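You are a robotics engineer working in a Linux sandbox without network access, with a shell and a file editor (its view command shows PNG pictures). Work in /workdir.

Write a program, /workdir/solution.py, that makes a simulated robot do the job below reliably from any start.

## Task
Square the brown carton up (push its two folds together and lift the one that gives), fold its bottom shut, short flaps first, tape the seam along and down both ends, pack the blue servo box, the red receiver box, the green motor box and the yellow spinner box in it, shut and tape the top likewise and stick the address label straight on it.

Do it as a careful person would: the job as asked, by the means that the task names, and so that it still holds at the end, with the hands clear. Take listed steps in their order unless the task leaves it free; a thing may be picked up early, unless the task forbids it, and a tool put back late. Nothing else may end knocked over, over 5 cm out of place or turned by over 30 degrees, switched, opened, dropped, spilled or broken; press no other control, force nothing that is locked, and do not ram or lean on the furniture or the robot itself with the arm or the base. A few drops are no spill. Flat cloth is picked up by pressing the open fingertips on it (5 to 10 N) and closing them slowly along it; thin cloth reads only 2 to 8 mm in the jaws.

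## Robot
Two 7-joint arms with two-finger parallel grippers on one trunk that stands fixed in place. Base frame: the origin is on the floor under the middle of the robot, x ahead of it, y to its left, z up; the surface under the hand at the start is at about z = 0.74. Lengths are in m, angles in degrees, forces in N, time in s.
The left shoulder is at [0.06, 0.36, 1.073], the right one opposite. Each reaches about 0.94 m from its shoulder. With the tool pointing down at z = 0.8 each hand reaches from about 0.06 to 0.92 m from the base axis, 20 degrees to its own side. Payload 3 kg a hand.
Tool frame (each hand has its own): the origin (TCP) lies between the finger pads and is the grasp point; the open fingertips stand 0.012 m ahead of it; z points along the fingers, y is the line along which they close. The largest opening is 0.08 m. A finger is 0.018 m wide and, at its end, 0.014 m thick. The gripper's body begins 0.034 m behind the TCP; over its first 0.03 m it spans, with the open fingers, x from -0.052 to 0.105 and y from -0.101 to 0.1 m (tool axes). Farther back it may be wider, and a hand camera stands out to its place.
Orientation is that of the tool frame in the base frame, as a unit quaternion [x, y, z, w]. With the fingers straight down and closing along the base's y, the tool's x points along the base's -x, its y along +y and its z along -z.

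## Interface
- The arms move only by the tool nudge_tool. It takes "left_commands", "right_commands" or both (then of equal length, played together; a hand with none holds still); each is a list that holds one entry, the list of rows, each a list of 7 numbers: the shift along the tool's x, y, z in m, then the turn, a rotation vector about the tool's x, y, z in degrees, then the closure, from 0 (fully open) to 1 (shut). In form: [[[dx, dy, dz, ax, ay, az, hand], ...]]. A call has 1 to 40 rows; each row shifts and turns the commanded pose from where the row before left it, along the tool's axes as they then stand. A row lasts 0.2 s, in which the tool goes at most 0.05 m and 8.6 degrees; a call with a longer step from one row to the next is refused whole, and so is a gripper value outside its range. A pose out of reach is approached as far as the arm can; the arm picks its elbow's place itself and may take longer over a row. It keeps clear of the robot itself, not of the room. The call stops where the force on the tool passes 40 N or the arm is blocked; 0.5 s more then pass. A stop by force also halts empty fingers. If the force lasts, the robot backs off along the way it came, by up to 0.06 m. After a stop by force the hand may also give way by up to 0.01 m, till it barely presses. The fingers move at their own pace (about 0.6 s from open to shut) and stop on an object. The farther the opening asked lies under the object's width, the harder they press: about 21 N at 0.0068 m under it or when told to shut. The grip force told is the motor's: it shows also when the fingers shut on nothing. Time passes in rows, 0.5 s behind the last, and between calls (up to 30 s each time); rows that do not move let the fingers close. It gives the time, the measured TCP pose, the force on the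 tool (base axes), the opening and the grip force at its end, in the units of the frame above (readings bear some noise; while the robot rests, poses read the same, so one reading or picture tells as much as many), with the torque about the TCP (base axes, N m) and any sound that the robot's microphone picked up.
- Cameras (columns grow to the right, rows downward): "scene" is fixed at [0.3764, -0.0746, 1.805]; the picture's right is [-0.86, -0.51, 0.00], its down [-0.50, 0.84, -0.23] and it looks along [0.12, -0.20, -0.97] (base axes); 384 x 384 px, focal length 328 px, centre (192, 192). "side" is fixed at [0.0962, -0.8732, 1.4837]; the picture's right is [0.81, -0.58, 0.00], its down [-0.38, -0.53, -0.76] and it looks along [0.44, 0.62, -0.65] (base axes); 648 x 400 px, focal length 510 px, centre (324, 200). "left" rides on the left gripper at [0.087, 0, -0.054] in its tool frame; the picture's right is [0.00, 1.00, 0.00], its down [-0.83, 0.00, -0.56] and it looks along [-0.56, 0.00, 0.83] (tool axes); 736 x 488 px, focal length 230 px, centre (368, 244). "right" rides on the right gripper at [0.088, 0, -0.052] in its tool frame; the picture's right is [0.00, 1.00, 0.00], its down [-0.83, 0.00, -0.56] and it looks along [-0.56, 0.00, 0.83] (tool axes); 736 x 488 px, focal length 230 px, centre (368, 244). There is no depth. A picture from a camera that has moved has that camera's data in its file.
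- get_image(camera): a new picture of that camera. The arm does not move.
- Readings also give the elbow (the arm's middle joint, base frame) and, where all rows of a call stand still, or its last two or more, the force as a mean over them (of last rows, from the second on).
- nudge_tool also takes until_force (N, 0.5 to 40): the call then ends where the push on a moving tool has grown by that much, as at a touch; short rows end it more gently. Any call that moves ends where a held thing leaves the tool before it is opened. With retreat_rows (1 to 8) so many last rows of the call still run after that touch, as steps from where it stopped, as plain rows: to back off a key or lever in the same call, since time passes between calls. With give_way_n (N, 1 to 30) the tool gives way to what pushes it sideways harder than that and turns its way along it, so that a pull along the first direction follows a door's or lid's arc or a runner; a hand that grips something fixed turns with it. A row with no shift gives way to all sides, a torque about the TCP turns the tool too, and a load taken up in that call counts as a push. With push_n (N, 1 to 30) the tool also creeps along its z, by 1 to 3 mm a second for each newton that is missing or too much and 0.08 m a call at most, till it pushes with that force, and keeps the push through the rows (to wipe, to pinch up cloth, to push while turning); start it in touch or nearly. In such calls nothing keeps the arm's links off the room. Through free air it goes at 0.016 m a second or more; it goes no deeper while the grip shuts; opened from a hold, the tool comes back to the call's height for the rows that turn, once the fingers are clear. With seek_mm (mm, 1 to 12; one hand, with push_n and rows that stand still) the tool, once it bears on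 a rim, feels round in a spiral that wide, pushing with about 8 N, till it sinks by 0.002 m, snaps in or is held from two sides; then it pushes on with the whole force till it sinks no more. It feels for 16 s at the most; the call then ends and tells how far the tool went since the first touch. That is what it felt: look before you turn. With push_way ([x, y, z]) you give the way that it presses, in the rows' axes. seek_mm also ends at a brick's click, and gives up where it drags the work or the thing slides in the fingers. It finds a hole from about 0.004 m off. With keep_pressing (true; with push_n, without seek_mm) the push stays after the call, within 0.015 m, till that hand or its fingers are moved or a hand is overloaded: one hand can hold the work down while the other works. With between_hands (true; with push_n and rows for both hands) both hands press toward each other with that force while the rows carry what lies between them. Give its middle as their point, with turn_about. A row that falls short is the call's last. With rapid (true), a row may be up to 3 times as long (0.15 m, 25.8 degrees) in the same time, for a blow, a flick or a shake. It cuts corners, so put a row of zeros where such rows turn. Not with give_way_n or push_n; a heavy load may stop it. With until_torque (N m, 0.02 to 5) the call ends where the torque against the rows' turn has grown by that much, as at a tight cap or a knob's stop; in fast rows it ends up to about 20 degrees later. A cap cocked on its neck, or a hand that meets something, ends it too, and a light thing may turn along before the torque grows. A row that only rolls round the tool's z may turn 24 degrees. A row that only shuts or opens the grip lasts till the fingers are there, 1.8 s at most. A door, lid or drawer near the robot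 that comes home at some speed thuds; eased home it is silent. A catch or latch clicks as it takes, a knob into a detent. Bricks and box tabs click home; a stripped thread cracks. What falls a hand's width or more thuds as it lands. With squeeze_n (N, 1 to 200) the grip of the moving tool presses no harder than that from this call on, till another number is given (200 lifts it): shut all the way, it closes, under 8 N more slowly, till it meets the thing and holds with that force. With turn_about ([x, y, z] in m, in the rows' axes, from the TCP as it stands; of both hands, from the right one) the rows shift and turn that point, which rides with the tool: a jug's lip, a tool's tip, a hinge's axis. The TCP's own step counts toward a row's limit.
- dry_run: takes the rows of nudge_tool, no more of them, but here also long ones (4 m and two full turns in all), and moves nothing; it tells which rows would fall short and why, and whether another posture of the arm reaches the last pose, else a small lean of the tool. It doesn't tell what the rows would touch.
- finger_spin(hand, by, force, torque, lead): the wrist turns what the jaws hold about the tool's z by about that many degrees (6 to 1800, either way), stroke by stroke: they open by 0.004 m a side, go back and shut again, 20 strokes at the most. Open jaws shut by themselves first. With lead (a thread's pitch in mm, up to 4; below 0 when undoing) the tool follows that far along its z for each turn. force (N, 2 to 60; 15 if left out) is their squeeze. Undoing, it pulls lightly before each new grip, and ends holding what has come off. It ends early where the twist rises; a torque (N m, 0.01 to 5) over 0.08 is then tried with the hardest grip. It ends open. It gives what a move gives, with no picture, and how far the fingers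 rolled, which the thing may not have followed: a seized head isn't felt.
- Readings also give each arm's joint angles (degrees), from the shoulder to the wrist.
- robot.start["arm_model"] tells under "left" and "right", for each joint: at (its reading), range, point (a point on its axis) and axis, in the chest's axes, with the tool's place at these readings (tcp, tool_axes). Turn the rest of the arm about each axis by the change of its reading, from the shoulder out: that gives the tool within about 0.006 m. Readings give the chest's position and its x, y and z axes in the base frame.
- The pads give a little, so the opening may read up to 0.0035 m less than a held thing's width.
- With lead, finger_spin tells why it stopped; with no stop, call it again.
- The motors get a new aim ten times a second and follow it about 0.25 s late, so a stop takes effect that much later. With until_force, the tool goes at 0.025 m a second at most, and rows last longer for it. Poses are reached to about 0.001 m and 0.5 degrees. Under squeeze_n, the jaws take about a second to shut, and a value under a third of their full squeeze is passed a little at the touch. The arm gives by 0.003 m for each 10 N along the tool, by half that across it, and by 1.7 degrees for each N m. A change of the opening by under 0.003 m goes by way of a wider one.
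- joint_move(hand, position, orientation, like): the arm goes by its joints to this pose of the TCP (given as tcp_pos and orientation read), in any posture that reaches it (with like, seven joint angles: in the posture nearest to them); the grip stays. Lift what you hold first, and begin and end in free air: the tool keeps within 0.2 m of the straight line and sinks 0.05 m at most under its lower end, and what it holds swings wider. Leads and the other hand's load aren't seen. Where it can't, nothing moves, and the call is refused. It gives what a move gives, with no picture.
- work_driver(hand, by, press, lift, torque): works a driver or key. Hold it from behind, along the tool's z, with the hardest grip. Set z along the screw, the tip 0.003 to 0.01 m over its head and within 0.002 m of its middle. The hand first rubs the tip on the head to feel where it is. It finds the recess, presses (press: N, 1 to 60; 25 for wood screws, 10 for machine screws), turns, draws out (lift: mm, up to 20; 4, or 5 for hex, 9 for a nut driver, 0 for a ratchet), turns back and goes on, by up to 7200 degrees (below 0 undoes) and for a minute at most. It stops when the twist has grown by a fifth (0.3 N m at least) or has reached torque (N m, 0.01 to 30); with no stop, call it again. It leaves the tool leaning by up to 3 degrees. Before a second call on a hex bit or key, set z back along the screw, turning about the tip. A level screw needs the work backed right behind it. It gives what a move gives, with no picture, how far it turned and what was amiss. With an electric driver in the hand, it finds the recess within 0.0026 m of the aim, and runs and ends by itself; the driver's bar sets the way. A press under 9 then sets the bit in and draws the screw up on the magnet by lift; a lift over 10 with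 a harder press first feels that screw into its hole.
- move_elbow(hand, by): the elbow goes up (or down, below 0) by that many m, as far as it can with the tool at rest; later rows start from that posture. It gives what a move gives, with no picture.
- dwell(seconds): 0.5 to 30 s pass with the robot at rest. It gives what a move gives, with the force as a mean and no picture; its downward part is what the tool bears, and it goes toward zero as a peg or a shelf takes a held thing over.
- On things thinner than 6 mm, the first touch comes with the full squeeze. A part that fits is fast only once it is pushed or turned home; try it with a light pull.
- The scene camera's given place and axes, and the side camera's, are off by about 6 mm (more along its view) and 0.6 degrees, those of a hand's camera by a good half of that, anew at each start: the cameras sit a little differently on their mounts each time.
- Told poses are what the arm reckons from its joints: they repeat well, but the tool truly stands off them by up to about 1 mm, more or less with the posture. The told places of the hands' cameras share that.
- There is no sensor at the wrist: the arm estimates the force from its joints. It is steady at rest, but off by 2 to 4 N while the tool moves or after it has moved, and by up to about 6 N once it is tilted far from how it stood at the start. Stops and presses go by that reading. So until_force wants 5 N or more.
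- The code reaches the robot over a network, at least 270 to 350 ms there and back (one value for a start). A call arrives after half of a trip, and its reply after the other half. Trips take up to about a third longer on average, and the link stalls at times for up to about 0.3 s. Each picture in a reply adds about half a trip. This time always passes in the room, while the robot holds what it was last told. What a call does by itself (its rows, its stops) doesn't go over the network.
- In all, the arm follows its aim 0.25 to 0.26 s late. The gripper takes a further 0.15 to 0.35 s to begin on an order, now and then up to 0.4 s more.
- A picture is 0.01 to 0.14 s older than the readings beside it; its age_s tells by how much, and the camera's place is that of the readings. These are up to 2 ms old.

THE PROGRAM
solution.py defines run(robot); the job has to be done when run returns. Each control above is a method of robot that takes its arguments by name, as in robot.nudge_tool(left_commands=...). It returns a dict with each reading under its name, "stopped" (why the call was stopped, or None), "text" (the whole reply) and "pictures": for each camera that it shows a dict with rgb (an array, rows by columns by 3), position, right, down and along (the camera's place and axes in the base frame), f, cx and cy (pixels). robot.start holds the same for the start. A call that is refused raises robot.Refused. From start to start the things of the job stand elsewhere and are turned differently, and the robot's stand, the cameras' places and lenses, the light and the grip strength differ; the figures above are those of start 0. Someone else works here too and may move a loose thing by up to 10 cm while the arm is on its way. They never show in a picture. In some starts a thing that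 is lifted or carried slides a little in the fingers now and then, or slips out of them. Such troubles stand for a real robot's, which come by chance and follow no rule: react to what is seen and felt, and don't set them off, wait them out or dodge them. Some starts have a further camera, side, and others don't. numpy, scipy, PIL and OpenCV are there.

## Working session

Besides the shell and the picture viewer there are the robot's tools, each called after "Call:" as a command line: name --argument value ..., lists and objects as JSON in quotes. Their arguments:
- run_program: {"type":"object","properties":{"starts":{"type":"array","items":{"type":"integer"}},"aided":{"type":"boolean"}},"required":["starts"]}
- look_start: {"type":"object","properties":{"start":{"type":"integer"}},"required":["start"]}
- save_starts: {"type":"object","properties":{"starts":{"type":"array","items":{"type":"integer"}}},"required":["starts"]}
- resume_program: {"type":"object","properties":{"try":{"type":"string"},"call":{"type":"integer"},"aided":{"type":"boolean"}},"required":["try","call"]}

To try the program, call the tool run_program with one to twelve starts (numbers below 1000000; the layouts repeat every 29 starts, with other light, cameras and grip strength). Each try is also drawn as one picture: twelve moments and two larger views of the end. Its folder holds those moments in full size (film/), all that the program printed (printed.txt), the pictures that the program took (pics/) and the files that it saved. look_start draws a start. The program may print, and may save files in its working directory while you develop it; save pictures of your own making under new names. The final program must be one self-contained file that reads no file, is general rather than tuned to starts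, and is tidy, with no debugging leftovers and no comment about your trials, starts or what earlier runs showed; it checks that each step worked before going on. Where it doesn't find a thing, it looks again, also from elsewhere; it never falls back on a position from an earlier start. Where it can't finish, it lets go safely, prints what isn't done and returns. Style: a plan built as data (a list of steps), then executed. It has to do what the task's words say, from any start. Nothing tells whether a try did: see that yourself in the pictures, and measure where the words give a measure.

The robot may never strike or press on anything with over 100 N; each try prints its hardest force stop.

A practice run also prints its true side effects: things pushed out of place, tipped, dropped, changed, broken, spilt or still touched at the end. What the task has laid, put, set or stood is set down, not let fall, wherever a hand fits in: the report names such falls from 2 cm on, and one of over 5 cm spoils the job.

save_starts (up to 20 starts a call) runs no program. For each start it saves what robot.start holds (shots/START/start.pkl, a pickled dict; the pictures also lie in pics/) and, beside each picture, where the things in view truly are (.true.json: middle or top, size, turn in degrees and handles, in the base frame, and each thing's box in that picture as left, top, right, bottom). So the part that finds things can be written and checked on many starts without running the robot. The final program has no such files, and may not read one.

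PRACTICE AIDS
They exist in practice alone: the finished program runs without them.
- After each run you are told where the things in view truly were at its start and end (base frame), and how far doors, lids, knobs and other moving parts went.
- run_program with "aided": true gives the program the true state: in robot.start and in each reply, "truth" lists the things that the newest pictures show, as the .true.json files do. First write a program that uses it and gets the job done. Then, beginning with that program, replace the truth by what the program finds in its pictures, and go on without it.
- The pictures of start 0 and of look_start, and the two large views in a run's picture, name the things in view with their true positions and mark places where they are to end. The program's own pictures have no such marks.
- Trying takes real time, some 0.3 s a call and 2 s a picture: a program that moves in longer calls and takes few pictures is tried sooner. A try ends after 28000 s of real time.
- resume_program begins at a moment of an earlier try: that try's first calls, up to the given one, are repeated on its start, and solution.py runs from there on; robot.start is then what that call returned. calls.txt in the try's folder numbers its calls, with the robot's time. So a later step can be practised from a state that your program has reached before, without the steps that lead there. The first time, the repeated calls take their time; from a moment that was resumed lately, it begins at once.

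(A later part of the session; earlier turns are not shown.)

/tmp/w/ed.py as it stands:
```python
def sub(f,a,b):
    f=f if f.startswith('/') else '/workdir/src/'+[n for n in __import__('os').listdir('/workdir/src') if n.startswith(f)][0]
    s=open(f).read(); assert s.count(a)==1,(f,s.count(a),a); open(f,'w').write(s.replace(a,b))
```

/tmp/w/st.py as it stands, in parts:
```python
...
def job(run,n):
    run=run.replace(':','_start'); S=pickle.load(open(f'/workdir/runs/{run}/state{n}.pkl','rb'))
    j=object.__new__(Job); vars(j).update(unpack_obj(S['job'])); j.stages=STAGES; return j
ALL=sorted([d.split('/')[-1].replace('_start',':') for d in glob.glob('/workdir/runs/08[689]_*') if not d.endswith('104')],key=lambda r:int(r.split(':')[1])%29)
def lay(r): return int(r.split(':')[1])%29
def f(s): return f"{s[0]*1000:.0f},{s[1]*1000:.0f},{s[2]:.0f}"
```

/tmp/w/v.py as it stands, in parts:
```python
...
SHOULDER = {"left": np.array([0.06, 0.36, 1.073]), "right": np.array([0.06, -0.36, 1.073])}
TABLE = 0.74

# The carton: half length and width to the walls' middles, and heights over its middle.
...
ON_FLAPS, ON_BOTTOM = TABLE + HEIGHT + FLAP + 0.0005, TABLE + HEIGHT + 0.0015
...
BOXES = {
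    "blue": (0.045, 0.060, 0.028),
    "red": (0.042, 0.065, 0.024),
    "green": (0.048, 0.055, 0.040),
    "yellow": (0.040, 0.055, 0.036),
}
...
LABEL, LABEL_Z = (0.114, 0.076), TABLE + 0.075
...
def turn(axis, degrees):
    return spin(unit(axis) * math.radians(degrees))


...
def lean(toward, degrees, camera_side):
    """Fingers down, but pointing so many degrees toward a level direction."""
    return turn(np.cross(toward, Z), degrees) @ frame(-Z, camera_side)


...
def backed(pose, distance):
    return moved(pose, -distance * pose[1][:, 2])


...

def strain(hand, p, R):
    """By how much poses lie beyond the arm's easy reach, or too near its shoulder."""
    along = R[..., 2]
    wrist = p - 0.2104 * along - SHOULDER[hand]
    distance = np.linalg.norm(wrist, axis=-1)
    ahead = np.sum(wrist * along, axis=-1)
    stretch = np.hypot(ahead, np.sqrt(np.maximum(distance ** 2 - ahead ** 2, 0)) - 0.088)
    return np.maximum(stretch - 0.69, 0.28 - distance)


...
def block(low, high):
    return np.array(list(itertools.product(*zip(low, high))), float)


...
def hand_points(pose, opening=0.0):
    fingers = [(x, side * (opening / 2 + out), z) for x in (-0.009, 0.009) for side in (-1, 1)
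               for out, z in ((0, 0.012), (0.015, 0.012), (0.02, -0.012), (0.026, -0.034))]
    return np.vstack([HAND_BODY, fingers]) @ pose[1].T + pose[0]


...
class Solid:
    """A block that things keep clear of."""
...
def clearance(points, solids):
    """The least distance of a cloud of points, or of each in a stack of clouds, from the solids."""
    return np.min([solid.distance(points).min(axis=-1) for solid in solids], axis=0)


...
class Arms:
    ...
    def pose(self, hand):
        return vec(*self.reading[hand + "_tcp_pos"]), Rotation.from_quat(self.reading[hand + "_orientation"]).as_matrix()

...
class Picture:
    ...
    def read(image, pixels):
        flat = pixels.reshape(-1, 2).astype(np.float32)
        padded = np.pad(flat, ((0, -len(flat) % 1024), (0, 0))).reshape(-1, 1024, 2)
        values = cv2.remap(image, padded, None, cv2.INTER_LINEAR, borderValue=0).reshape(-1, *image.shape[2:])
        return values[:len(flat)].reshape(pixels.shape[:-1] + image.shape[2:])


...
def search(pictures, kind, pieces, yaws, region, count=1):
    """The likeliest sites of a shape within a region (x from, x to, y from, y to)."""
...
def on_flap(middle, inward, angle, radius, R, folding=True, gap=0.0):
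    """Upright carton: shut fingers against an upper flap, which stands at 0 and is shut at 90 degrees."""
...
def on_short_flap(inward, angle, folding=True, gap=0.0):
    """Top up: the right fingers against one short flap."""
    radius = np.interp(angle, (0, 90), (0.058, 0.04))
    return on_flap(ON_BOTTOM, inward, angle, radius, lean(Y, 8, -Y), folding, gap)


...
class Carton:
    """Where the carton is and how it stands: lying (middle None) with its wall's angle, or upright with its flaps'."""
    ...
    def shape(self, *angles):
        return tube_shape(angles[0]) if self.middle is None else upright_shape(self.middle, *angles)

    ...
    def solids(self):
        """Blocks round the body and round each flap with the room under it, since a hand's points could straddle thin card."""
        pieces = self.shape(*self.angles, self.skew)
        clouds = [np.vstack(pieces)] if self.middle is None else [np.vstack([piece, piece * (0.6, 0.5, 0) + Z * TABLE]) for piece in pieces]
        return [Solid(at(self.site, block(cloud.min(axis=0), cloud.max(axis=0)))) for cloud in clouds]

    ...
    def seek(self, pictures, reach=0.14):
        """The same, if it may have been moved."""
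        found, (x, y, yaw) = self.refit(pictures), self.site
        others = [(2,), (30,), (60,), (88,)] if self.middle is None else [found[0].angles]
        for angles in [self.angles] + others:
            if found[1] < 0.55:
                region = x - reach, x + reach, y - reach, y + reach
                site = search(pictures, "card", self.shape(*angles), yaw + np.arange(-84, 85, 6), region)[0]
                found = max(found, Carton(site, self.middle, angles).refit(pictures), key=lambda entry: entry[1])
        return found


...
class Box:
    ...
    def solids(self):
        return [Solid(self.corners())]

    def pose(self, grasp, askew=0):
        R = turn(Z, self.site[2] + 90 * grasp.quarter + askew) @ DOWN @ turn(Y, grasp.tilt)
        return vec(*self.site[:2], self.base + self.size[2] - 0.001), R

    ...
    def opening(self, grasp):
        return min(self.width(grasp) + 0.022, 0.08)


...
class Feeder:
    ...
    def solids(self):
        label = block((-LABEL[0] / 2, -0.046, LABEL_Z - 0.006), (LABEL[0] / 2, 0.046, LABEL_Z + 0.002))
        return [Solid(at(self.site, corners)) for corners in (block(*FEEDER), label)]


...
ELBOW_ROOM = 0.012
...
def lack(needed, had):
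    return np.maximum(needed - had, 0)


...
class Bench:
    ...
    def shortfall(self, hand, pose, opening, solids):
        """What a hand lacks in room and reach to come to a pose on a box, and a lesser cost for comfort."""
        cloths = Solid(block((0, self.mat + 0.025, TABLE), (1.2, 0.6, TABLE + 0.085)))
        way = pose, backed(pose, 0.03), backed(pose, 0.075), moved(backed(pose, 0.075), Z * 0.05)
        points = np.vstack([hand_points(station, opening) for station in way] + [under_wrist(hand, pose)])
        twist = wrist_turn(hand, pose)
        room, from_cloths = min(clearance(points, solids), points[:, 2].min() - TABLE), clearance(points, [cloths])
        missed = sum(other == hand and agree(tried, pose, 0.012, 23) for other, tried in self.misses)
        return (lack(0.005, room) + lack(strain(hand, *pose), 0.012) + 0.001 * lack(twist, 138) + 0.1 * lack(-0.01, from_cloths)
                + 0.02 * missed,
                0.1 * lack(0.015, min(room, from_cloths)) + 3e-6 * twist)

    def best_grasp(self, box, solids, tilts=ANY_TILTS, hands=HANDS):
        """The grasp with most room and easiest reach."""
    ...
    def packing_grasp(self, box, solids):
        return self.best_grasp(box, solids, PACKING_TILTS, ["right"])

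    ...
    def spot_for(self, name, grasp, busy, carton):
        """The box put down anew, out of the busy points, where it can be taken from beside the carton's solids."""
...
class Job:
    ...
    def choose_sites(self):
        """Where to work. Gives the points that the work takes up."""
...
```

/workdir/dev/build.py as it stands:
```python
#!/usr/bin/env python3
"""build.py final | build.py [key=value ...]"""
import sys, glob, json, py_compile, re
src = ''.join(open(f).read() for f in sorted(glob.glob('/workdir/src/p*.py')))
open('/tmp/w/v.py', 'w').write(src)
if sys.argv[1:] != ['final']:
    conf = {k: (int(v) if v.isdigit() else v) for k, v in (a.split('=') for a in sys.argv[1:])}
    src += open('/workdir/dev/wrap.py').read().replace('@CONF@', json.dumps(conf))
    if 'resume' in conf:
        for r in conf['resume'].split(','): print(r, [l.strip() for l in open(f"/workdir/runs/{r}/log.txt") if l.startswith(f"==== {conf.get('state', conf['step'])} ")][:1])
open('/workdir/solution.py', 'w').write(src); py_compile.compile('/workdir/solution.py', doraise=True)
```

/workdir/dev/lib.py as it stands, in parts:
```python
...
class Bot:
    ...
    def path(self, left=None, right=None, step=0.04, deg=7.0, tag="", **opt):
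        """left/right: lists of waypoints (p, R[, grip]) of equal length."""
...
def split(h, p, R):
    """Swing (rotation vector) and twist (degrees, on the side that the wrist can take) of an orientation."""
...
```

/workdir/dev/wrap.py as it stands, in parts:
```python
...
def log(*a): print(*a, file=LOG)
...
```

```bash
cd /tmp/w; ./c 091 137 2 26 22 200; echo ......; grep -A14 "==== 4 " /workdir/runs/091_start139/log.txt | sed -E 's/ q[-0-9,]+//g' | cut -c1-200
```

```text
[57] get_i confirm_carton:1476 ## Rb=0 
   FIT card 531,-299 -5.3 q0.67 d 0,-1 0.1
[58] nudge take_folds:1624 t149 |L 543,-172,762 F4,0,-1 w0.0 |R 509,-535,783 F0,-1,1 w79.9
[59] nudge take_folds:1625 t152 |L 543,-185,754 F2,2,0 w0.0 |R 511,-519,774 F-0,-4,1 w79.9
[60] nudge open_carton:1639 t155 |L 545,-186,754 F2,24,5 w0.0 |R 512,-517,793 F-1,-25,3 w80.2 ## C[534,-300,742 y-96 t0] Bw=171 Lw=9 
[61] nudge open_carton:1640 t159 |L 542,-183,754 F3,3,-2 w0.0 |R 513,-491,857 F2,-6,0 w79.9 ## C[532,-299,744 y-95 t0] Bw=145 Lw=35 
[62] nudge open_carton:1643 t164 |L 542,-182,759 F1,0,-4 w0.0 |R 521,-406,915 F1,-5,3 w79.9 ## C[531,-300,747 y-96 t3] Bw=101 Lw=79 
[63] dwell open_carton:1644 t167 |L 542,-182,759 F2,1,-2 w0.0 |R 521,-406,915 F1,-5,3 w79.9 ## C[531,-301,747 y-96 t3] Bw=100 Lw=80 
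[64] nudge open_carton:1646 t171 |L 543,-172,754 F2,-0,0 w0.0 |R 510,-519,828 F2,1,1 w79.9 ## C[531,-299,742 y-96 t0] Bw=156 Lw=24 
[65] nudge see_carton:1465 t177 |L 477,-258,964 F3,-0,-1 w79.7 |R 570,-490,963 F1,-2,1 w79.9
[67] get_i see_carton:1465 ## Rw=24 
   SEE 530,-299 y-5.2 a24 sk0 q0.70 err -1.0,0.1 y0.8 true 24
   peak 25 
==== 4 square it up after call 67 cpu 36
[68] nudge take_folds:1622 t184 |L 541,-172,854 F1,-2,1 w0.0 |R 509,-523,913 F2,-2,1 w79.9
   FIT card 531,-300 -5.3 q0.62 d 1,-1 -0.1
[71] nudge take_folds:1624 t188 |L 541,-172,763 F1,-2,-0 w0.0 |R 510,-523,820 F1,-1,1 w79.9
[72] nudge take_folds:1625 t190 |L 539,-185,754 F2,0,1 w0.0 |R 512,-505,812 F0,-2,0 w79.9 ## C[531,-300,742 y-96 t0] 
[73] nudge square_up:1658 t197 |L 540,-180,760 F2,3,2 w0.0 |R 521,-404,896 F-0,-6,5 w80.2 ## C[531,-300,746 y-95 t2] Bw=107 Lw=73 Rw=73 
[74] nudge square_up:1659 t199 |R 523,-390,895 F1,-12,12 w80.2 ## C[532,-300,743 y-95 t1] Bw=98 Lw=82 Rw=82 
[75] nudge square_up:1660 t202 |L 553,-42,959 F2,-2,-2 w0.0 ## C[532,-292,742 y-95 t0] 
[76] nudge square_up:1661 t208 |R 529,-309,848 F1,1,0 w79.9 ## C[540,-206,742 y-96 t0] Bw=152 Lw=28 Rw=28 
[77] dwell square_up:1662 t212 |L 553,-43,959 F0,-2,3 w0.0 |R 529,-309,848 F1,1,0 w79.9
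[78] nudge square_up:1664 t217 |R 520,-407,962 F0,-2,2 w79.9
[79] nudge see_carton:1465 t223 |L 484,-199,1030 F2,-1,-0 w79.9 |R 573,-423,1031 F1,-1,1 w79.9
   SEE 539,-205 y-5.4 a27 sk0 q0.73 err -0.8,0.8 y0.6 true 28
   TROUBLE Trouble("the carton isn't square")
   peak 17 
==== 99 find the things again after call 81 cpu 37
[82] nudge let_go:2026 t226 |L 484,-199,1030 F2,1,-0 w79.9 |R 573,-422,1031 F2,-1,1 w79.9
[83] nudge draw_off:2019 t228 |L 483,-195,1069 F2,-2,-1 w79.9
[84] nudge draw_off:2019 t229 |R 575,-427,1070 F-0,-1,0 w79.9
[85] nudge draw_off:2020 t234 |L 350,350,1100 F0,-1,1 w79.9
[86] joint draw_off:2020 t236 |L 350,350,1100 F-0,0,-0 w79.9 |R 575,-427,1070 F-0,-2,2 w79.9
[87] nudge draw_off:2020 t241 |R 449,-620,1100 F-2,-1,2 w79.9
[88] joint draw_off:2020 t243 |L 350,350,1100 F2,-1,-2 w79.9 |R 450,-620,1100 F-0,-0,2 w79.9
[89] nudge see_carton:1465 t248 |L 488,-159,970 F2,1,-2 w79.9 |R 578,-385,970 F0,-0,-0 w79.9
   SEE 539,-206 y-5.1 a28 sk0 q0.63 err -1.3,0.2 y0.9 true 28
[92] nudge take_stock:1431 t255 |L 534,-0,1098 F3,-1,1 w79.9 |R 520,-500,1089 F-0,-1,-0 w79.9
[95] nudge take_stock:1431 t259 |L 499,18,1008 F2,-1,1 w79.9 |R 529,-573,1004 F2,1,2 w79.9
[98] nudge take_stock:1431 t264 |L 629,24,999 F3,-2,1 w79.9 |R 647,-568,996 F-1,-2,-1 w79.9
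[101] nudge take_stock:1431 t268 |L 659,41,1074 F1,-3,1 w79.9 |R 579,-571,1070 F2,-1,-0 w79.9
[104] nudge look_over:1413 t276 |L 625,-39,939 F1,-0,-1 w79.9 |R 449,-620,1099 F0,-0,1 w79.9
[106] nudge look_over:1413 t280 |L 625,2,939 F1,-1,-1 w79.9 |R 450,-620,1099 F-2,-0,0 w79.9
   STOCK front 0.346 mat 0.068 leaflet 0.812 carton 539,-206,-5 gun 776,-690,11 [0.    0.    0.769] feeder 755,-114,8 blue 681,-19,161 h28 z740 red 615,6,127 h24 z740 green 492,-33,82 h40 z740 yellow 
   peak 4 
==== 1 make room after call 107 cpu 40
   peak 0 {'lying': [0.531, -0.299, -5.404], 'bottom up': [0.565, -0.31, 5.0], 'top up': [0.545, -0.315, 5.0]}
==== 2 bring the flat carton into reach after call 107 cpu 40

......
==== 4 square it up after call 76 cpu 32
[77] nudge take_folds:1622 t205 |L 515,-174,855 F-2,-0,-1 w0.0 |R 514,-526,916 F-1,-0,-0 w79.9
   FIT card 515,-301 -0.8.53 d 1,2 -0.5
[80] nudge take_folds:1624 t208 |L 515,-175,763 F1,-1,-3 w0.0 |R 514,-525,824 F-1,1,-2 w79.9
[81] nudge take_folds:1625 t211 |L 515,-188,755 F2,2,-2 w0.0 |R 514,-508,817 F0,-2,-3 w79.9 ## C[515,-304,742 y-90 t0] Bw=155 Lw=25 Rw=25 
[82] nudge square_up:1658 t218 |L 514,-185,760 F-0,3,-1 w0.0 |R 515,-407,895 F0,-5,1 w80.1 ## C[515,-305,742 y-90 t0] Bw=102 Lw=78 Rw=78 
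[83] nudge square_up:1659 t219 |R 515,-391,895 F-3,-7,11 w80.1 ## C[515,-316,742 y-90 t0] Bw=90 Lw=90 Rw=90 
[84] nudge square_up:1660 t223 |L 515,-45,959 F1,-1,-4 w0.0 ## Bw=89 Lw=91 Rw=91 
[85] nudge square_up:1661 t229 |R 514,-313,851 F-2,-4,5 w80.1 ## C[515,-319,742 y-90 t0] Bw=45 Lw=135 Rw=135 
[86] dwell square_up:1662 t233 |L 515,-45,959 F0,-0,-3 w0.0 |R 514,-313,851 F-1,-3,6 w80.1
[87] nudge square_up:1664 t238 |R 514,-411,961 F-0,-2,-4 w79.9 ## C[515,-309,742 y-90 t0] Bw=91 Lw=89 Rw=89 
[88] nudge see_carton:1465 t244 |L 469,-203,1030 F-0,1,-1 w80.1 |R 559,-426,1030 F1,-1,-1 w79.9
   SEE 513,-309 y-1.1 a89 sk0.64 err -2.4,-0.0 y-1.1 true 89
   peak 14 
==== 5 stand it bottom up after call 90 cpu 32
```

```bash
cd /tmp/w; cat > q1.py <<'EOF'
import re,glob,sys,os,numpy as np
for r in sys.argv[1:]:
  for d in sorted(glob.glob(f'/workdir/runs/{r}_start*')):
    L=open(d+'/log.txt').read().split('\n'); C=None; W=None; out=''; k=0
    for l in L:
        m=re.search(r'C\[(\S+),(\S+),(\S+) y(\S+) t(\d+)',l); C=m.groups() if m else C
        m=re.search(r'Lw=(\d+)',l); W=m.group(1) if m else W
        if l.startswith('==== 4 '): k=0; out+='\n' if out else ''
        if 'take_folds' in l and C: y0=int(C[1]); w0=W
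        if 'nudge square_up' in l:
            k+=1; F=re.findall(r'F(\S+) w',l)
            if k==1: out+=f"{os.path.basename(d):13} from {w0} "
            if k<=4: out+=f"| {W:>3} dy{int(C[1])-y0:>3} t{C[4]} F{'/'.join(f.split(',',1)[1] for f in F):11}"
    print(out)
EOF
python3 q1.py 086 088 089 091
```

```text
086_start61   from 24 |  78 dy -1 t0 F3,-2/-0,-1 |  89 dy-10 t0 F-6,9       |  90 dy-10 t0 F0,-3       | 135 dy-15 t0 F-2,6       
086_start62   from 24 |  78 dy  0 t0 F4,0/-1,1   |  88 dy -8 t0 F-5,15      |  89 dy -8 t0 F-0,-0      | 135 dy-16 t0 F-3,9       
086_start66   from 24 |  78 dy -1 t0 F5,-1/-4,1  |  91 dy-13 t0 F-8,14      |  91 dy-13 t0 F1,-1       | 135 dy-15 t0 F-1,8       
086_start70   from 24 |  78 dy -1 t0 F5,0/-4,1   |  87 dy -8 t0 F-6,12      |  88 dy -7 t0 F1,1        | 135 dy-17 t0 F-4,8       
086_start73   from 24 |  78 dy -1 t0 F1,-1/-2,1  |  89 dy-10 t0 F-6,10      |  90 dy-10 t0 F-1,-3      | 135 dy-16 t0 F-2,4       
086_start75   from 24 |  78 dy -1 t0 F4,-1/-4,-0 |  92 dy-14 t0 F-6,10      |  92 dy-14 t0 F0,-0       | 135 dy-15 t0 F-4,8       
086_start77   from 25 |  78 dy  0 t0 F4,-2/-2,0  |  90 dy-10 t0 F-7,11      |  90 dy-10 t0 F-0,-2      | 135 dy-13 t0 F0,2        
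086_start80   from 24 |  78 dy -1 t0 F4,3/-2,-2  |  90 dy-10 t0 F-6,12      |  90 dy-10 t0 F-0,3       | 135 dy-14 t0 F0,5        
086_start83   from 25 |  77 dy -1 t1 F3,0/-1,2   |  89 dy -9 t0 F-6,12      |  89 dy -9 t0 F0,0        | 135 dy-14 t0 F-1,6       
086_start85   from 24 |  78 dy  0 t0 F2,1/-4,2   |  88 dy -8 t0 F-7,15      |  89 dy -8 t0 F-0,2       | 135 dy-15 t0 F-4,10      
088_start104  from 25 |  77 dy -2 t1 F2,-0/-2,-2 |  89 dy-10 t0 F-7,14      |  90 dy-10 t0 F1,-0       | 135 dy-15 t0 F-2,6       
088_start87   from 24 |  78 dy  0 t0 F4,1/-5,0   |  89 dy -9 t0 F-6,10      |  90 dy -9 t0 F1,-1       | 135 dy-14 t0 F-2,4       
088_start88   from 25 |  77 dy  0 t1 F4,1/-3,1   |  89 dy -9 t0 F-6,10      |  90 dy -9 t0 F0,0        | 135 dy-15 t0 F-3,4       
088_start89   from 24 |  78 dy -1 t0 F2,-2/-2,1  |  90 dy-12 t0 F-6,10      |  91 dy-12 t0 F1,-3       | 135 dy-15 t0 F-1,4       
088_start92   from 24 |  78 dy -1 t0 F0,-2/-2,0  |  89 dy -9 t0 F-6,12      |  90 dy -9 t0 F-1,-1      | 135 dy-14 t0 F-2,7       
088_start93   from 25 |  78 dy -1 t0 F3,-2/-1,-0 |  88 dy -9 t0 F-5,10      |  89 dy -9 t0 F1,-1       | 135 dy-15 t0 F2,6        
088_start94   from 24 |  78 dy -1 t0 F3,-0/-4,-1 |  89 dy-10 t0 F-7,10      |  90 dy-10 t0 F-1,-2      | 135 dy-16 t0 F-3,6       
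088_start96   from 24 |  78 dy -1 t0 F2,2/-2,1   |  89 dy-10 t0 F-5,13      |  90 dy-10 t0 F-0,2       | 135 dy-15 t0 F-2,8       
088_start97   from 24 |  78 dy -1 t0 F1,2/-2,0   |  90 dy-10 t0 F-4,14      |  90 dy-10 t0 F-4,1       | 135 dy-15 t0 F-2,10      
088_start98   from 24 |  78 dy -1 t0 F1,-0/0,0   |  90 dy-12 t0 F-3,8       |  91 dy-12 t0 F-1,-1      | 135 dy-15 t0 F-2,5       
089_start100  from 24 |  78 dy -1 t0 F2,0/-3,1   |  90 dy-12 t0 F-7,16      |  90 dy-12 t0 F0,1        | 135 dy-16 t0 F-5,11      
089_start101  from 24 |  78 dy -1 t0 F1,2/-3,1   |  86 dy -5 t0 F-9,12      |  86 dy -5 t0 F-3,-1      | 135 dy-16 t0 F-3,7       
089_start103  from 24 |  78 dy -1 t0 F-1,0/-2,-1 |  90 dy-11 t0 F-6,11      |  90 dy-11 t0 F-3,0       | 135 dy-16 t0 F-3,5       
089_start105  from 25 |  78 dy -1 t0 F3,0/-2,2   |  87 dy -7 t0 F-4,14      |  87 dy -6 t0 F-0,-0      | 135 dy-17 t0 F1,5        
089_start107  from 24 |  78 dy -1 t0 F2,0/-5,-0  |  90 dy-11 t0 F-5,13      |  91 dy-11 t0 F-0,-2      | 135 dy-15 t0 F-1,5       
089_start108  from 24 |  78 dy -1 t0 F4,-1/-4,2  |  90 dy-12 t0 F-6,13      |  90 dy-12 t0 F2,-2       | 135 dy-15 t0 F-4,8       
089_start110  from 24 |  75 dy  0 t2 F3,1/-4,3   |  83 dy -1 t1 F-13,9      |  81 dy 10 t0 F-2,-0      |  28 dy 94 t0 F-0,1       
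089_start110  from 28 |  78 dy  0 t0 F2,2/-2,1   |  89 dy -9 t0 F-7,13      |  90 dy -9 t0 F-1,-2      | 135 dy-14 t0 F-2,7       
089_start111  from 25 |  76 dy -1 t1 F4,1/-3,1   |  85 dy -2 t0 F-10,9      |  84 dy  2 t0 F-1,0       | 135 dy-16 t0 F-3,10      
089_start113  from 25 |  78 dy -1 t0 F2,-1/-1,-1 |  91 dy-14 t0 F-3,8       |  92 dy-13 t0 F-1,-2      | 135 dy-14 t0 F-1,7       
089_start115  from 24 |  77 dy -1 t0 F3,0/-2,1   |  87 dy -6 t0 F-8,13      |  88 dy -6 t0 F1,1        | 135 dy-16 t0 F-4,9       
091_start119  from 24 |  78 dy  0 t0 F3,-0/-3,0  |  89 dy-10 t0 F-5,15      |  90 dy-10 t0 F1,0        | 135 dy-16 t0 F-2,8       
091_start129  from 24 |  77 dy  0 t1 F2,1/-4,0   |  89 dy -9 t0 F-8,15      |  89 dy -9 t0 F-1,-2      | 135 dy-15 t0 F-4,9       
091_start130  from 24 |  77 dy  0 t0 F5,2/1,-0   |  90 dy-11 t0 F-4,15      |  90 dy-11 t0 F3,-2       | 135 dy-15 t0 F-1,9       
091_start131  from 24 |  78 dy  0 t0 F4,3/-3,0   |  88 dy -8 t0 F-7,13      |  89 dy -8 t0 F1,0        | 135 dy-15 t0 F-3,8       
091_start132  from 24 |  77 dy  0 t0 F2,0/-2,-0  |  88 dy -8 t0 F-7,12      |  88 dy -8 t0 F0,0        | 135 dy-16 t0 F-2,9       
091_start137  from 24 |  73 dy  0 t2 F3,2/-6,5   |  82 dy  0 t1 F-12,12     |  82 dy  8 t0 F-2,-2      |  28 dy 94 t0 F1,0        
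091_start137  from 28 |  78 dy -1 t0 F1,-0/-4,1  |  90 dy-12 t0 F-8,17      |  91 dy-12 t0 F-2,1       | 135 dy-16 t0 F-5,10      
091_start138  from 24 |  78 dy -1 t0 F1,1/-0,2   |  90 dy-12 t0 F-5,15      |  91 dy-12 t0 F-1,-0      | 135 dy-15 t0 F0,9        
091_start139  from 25 |  78 dy -1 t0 F3,-1/-5,1  |  90 dy-12 t0 F-7,11      |  91 dy-12 t0 F-1,-4      | 135 dy-15 t0 F-4,5       
091_start142  from 24 |  78 dy -1 t0 F4,2/-1,-0  |  91 dy-14 t0 F-4,12      |  92 dy-13 t0 F1,1        | 135 dy-14 t0 F-2,9       
091_start143  from 24 |  77 dy -1 t0 F4,2/-3,2   |  90 dy-11 t0 F-6,14      |  90 dy-11 t0 F-0,0       | 135 dy-15 t0 F-2,11      
```

```bash
cd /tmp/w; cat > e2.py <<'EOF'
from ed import sub
# elbow limits by one measure
sub('p1', '''def strain(hand, p, R):
    """By how much poses lie beyond the arm's easy reach, or too near its shoulder."""
    along = R[..., 2]
    wrist = p - 0.2104 * along - SHOULDER[hand]
    distance = np.linalg.norm(wrist, axis=-1)
    ahead = np.sum(wrist * along, axis=-1)
    stretch = np.hypot(ahead, np.sqrt(np.maximum(distance ** 2 - ahead ** 2, 0)) - 0.088)
    return np.maximum(stretch - 0.69, 0.28 - distance)
''', '''def stretch(hand, p, R):
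    """How far the forearm's end is from the shoulder at these poses."""
    along = R[..., 2]
    wrist = p - 0.2104 * along - SHOULDER[hand]
    return np.hypot(np.sum(wrist * along, axis=-1), np.linalg.norm(np.cross(wrist, along), axis=-1) - 0.088)


def strain(hand, p, R):
    """By how much poses lie beyond the arm's easy reach, or too near its shoulder."""
    length = stretch(hand, p, R)
    return np.maximum(length - LONGEST, SHORTEST - length)
''')
sub('p1', '''TABLE = 0.74
''', '''SHORTEST, LONGEST = 0.212, 0.69
TABLE = 0.74
''')
sub('p3', '''    """Top up: the right fingers against one short flap."""
    radius = np.interp(angle, (0, 90), (0.058, 0.04))
    return on_flap(ON_BOTTOM, inward, angle, radius, lean(Y, 8, -Y), folding, gap)''',
'''    """Top up: the right fingers against one short flap. Near the robot the hand leans away from it, to spare the elbow."""
    radius, tilt = np.interp(angle, (0, 90), (0.058, 0.04)), np.interp(angle, (-50, 0), (12, 0)) * (inward[0] > 0)
    return on_flap(ON_BOTTOM, inward, angle, radius, turn(Y, tilt) @ lean(Y, 8, -Y), folding, gap)''')
sub('p4', '''        label = block((-LABEL[0] / 2, -0.046, LABEL_Z - 0.006), (LABEL[0] / 2, 0.046, LABEL_Z + 0.002))''',
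'''        label = block((-LABEL[0] / 2, -0.046, TABLE), (LABEL[0] / 2, 0.046, LABEL_Z + 0.002))''')
sub('p4', '''        for angles in [self.angles] + others:
            if found[1] < 0.55:
                region = x - reach, x + reach, y - reach, y + reach
                site = search(pictures, "card", self.shape(*angles), yaw + np.arange(-84, 85, 6), region)[0]''',
'''        for turned, angles in itertools.product((0, -60, 60), [self.angles] + others):
            if found[1] < 0.55:
                region = x - reach, x + reach, y - reach, y + reach
                site = search(pictures, "card", self.shape(*angles), yaw + turned + np.arange(-30, 31, 6), region)[0]''')
sub('p4', '''        cloths = Solid(block((0, self.mat + 0.025, TABLE), (1.2, 0.6, TABLE + 0.085)))''',
'''        cloths = Solid(block((0, self.mat + 0.015, TABLE), (1.2, 0.6, TABLE + 0.095)))''')
sub('p4', '''0.1 * lack(-0.01, from_cloths)
''', '''0.5 * lack(0, from_cloths)
''')
EOF
python3 e2.py; /workdir/dev/build.py attempts=7; cat st.py; cat > s4.py <<'EOF'
from st import *
k,n=int(sys.argv[1]),int(sys.argv[2])
def cl(b,box,g):
    cloths = Solid(block((0, b.mat + 0.015, TABLE), (1.2, 0.6, TABLE + 0.095))); pose=box.pose(g,g.askew)
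    return clearance(np.vstack([hand_points(s,box.opening(g)) for s in (pose,backed(pose,0.03),backed(pose,0.075))]),[cloths])*1000
for r in ALL[k::n]:
    j=job(r,1); b=j.bench; t=time.time()
    busy=j.choose_sites()
    carton=Carton(j.sites["top up"], ON_BOTTOM, (-45, -20, -75, -75)).solids()
    waiting=[nm for nm,box in b.boxes.items() if clearance(busy, box.solids()) < ELBOW_ROOM or b.packing_grasp(box, b.solids(nm) + carton).shortfall > 0.004]
    out=f"{lay(r)} ly {f(j.sites['lying'])} bot {f(j.sites['bottom up'])} top {f(j.sites['top up'])} "
    while waiting:
        name=min(waiting, key=lambda n: b.best_grasp(b.boxes[n], b.solids(n)).shortfall); waiting.remove(name)
        g=b.best_grasp(b.boxes[name], b.solids(name)+j.carton.solids()); c=cl(b,b.boxes[name],g); there=b.spot_for(name,g,busy,carton); b.boxes[name]=there
        c2=cl(b,there,g._replace(askew=0))
        out+=f"{name[0]}:{g.hand[0]}{g.shortfall*1000:.0f}{f'c{c:.0f}'*int(c<5)}->{f(there.site)}{f'c{c2:.0f}'*int(c2<5)} "
    real=Carton(j.sites["top up"]+(-0.003,0.008,0), ON_BOTTOM, (-42, -10, -68, -72)).solids()
    out+='| pack '
    for nm in BOXES:
        g=b.packing_grasp(b.boxes[nm], b.solids(nm) + real); c=cl(b,b.boxes[nm],g)
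        out+=f"{g.shortfall*1000:.0f}{f'c{c:.0f}'*int(c<5)} "; del b.boxes[nm]
    print(out,flush=True)
EOF
(python3 s4.py 0 2 > o1.txt 2>&1 & python3 s4.py 1 2 > o2.txt 2>&1; wait); cat o1.txt o2.txt | sort -n | cut -c1-220
```

```text
from ld import *
import v,glob
def unpack_obj(o):
    if isinstance(o, tuple) and len(o)==3 and isinstance(o[0],str) and isinstance(o[2],dict):
        x = object.__new__(getattr(v,o[1])); vars(x).update({k: unpack_obj(w) for k, w in o[2].items()}); return x
    return {k: unpack_obj(w) for k, w in o.items()} if isinstance(o, dict) else o
STAGES=stages()
def job(run,n):
    run=run.replace(':','_start'); S=pickle.load(open(f'/workdir/runs/{run}/state{n}.pkl','rb'))
    j=object.__new__(Job); vars(j).update(unpack_obj(S['job'])); j.stages=STAGES; return j
ALL=sorted([d.split('/')[-1].replace('_start',':') for d in glob.glob('/workdir/runs/08[689]_*') if not d.endswith('104')],key=lambda r:int(r.split(':')[1])%29)
def lay(r): return int(r.split(':')[1])%29
def f(s): return f"{s[0]*1000:.0f},{s[1]*1000:.0f},{s[2]:.0f}"
0 ly 490,-300,5 bot 565,-310,5 top 545,-315,5 g:r0->706,-8,-180 | pack 0c4 0 0 0 
1 ly 520,-300,0 bot 565,-310,5 top 545,-315,0 b:r0->440,-18,-90 | pack 0 0 0 0 
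2 ly 530,-300,0 bot 565,-320,5 top 545,-315,5 r:r0->722,-46,-180 g:r0->737,-638,-270 | pack 0c2 0 0 0 
3 ly 520,-300,0 bot 545,-310,5 top 515,-335,0 b:r0->393,-708,90 r:r0->706,-708,-180 g:r0->468,-723,-270 y:r0->631,-694,-180 | pack 0 0 0 0 
4 ly 530,-300,0 bot 565,-310,5 top 545,-335,0 r:r0->393,-628,0 g:r0->453,-717,-270 y:r0->408,-806,90 | pack 0 0 0 0 
5 ly 540,-260,10 bot 565,-310,5 top 555,-315,5 r:r0->680,21,90c1 y:r0->680,-68,180 | pack 0 1c-1 0 0 
6 ly 510,-280,5 bot 565,-310,5 top 525,-315,5 y:r0->680,-68,90 | pack 0 0 0 0 
7 ly 540,-310,0 bot 565,-310,5 top 555,-315,5 b:r0->615,13,-180c2 y:r0c3->720,13,-180 | pack 0c-0 0 0 0c4 
8 ly 530,-300,0 bot 565,-310,5 top 545,-315,5 b:r0->736,-62,-180 r:r0->393,-48,0 g:r0->453,-669,-180 | pack 0 0 0 0 
9 ly 530,-300,-10 bot 565,-310,5 top 545,-315,5 g:r0->782,-188,-180 | pack 0 0 0 0 
10 ly 520,-300,0 bot 565,-310,5 top 545,-315,0 | pack 0 0 0 0 
11 ly 540,-300,0 bot 565,-310,5 top 555,-315,5 b:r0->796,-628,-180 r:r0->491,-717,-180 g:r0->796,-244,-180 y:r8c-17->680,-66,90c0 | pack 0 0 0 4c-9 
12 ly 540,-310,5 bot 565,-310,5 top 555,-315,5 b:r0->705,-83,90 r:r0->495,-690,0 g:r0->810,-616,-90 y:r0->720,-157,-270 | pack 0c-0 0 0 1 
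13 ly 460,-310,-5 bot 565,-310,5 top 535,-325,0 b:r0->393,-70,90 g:r0->766,-232,0 | pack 0 0 0 0c1 
14 ly 530,-300,-5 bot 565,-310,5 top 535,-315,5 g:r0->663,-33,-90 y:r0->751,-33,-180 | pack 4 0 0 0 
15 ly 520,-280,0 bot 555,-310,5 top 515,-315,5 b:r0->661,19,-180c2 | pack 0c-0 1 1 0 
16 ly 540,-280,0 bot 565,-310,5 top 555,-315,0 b:r0->705,-712,-180 y:r0->705,-105,90 | pack 0 0 0 0 
17 ly 530,-300,0 bot 565,-310,5 top 535,-315,5 b:r0->645,-35,-180c2 g:r0->735,-50,0 y:r0->391,-686,0 | pack 0c-0 0 0 0 
18 ly 530,-280,0 bot 565,-310,5 top 545,-315,0 y:r0->393,-610,90 | pack 0 0 2c3 0 
19 ly 540,-300,0 bot 565,-310,5 top 555,-315,5 r:r0->735,-112,90 g:l0->780,-8,90 | pack 0 0 1c-2 0 
20 ly 544,-296,3 bot 565,-310,5 top 545,-315,5 r:r0->441,2,0 y:l0->677,17,-270 | pack 0 0 0 0c4 
21 ly 530,-300,-5 bot 565,-310,5 top 545,-315,5 b:r2->410,11,-90c2 y:l0->721,11,0 | pack 0c-0 0 0 0c4 
22 ly 510,-260,-5 bot 545,-300,5 top 495,-335,0 b:r0->601,2,-180 y:l0c4->750,-42,90 | pack 0 0c3 0 0 
23 ly 520,-300,-5 bot 565,-310,5 top 505,-315,5 b:r0->391,-10,-180 g:r0->705,-25,-180 y:r0->391,-632,-180 | pack 0 0 0 0 
24 ly 510,-300,0 bot 565,-310,5 top 535,-315,5 b:r0->721,15,0c2 | pack 0c-0 0 0 0 
25 ly 540,-310,0 bot 565,-310,5 top 555,-315,5 b:r0->638,-16,-90 y:l7c-6->739,-2,-90c3 | pack 0 0 1 0 
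26 ly 460,-310,5 bot 535,-310,5 top 485,-305,10 r:r0->691,21,90c1 g:r0->393,21,-180 | pack 0 1c-1 0 0 
27 ly 500,-250,0 bot 545,-300,5 top 515,-325,0 b:r0->618,21,-180c2 r:l0c4->737,6,0c3 y:r0->412,21,-180 | pack 0c-0 0 0 0c4 
28 ly 550,-300,-5 bot 565,-310,5 top 555,-315,5 b:l0->765,15,0c2 | pack 6 0 0 0 
```

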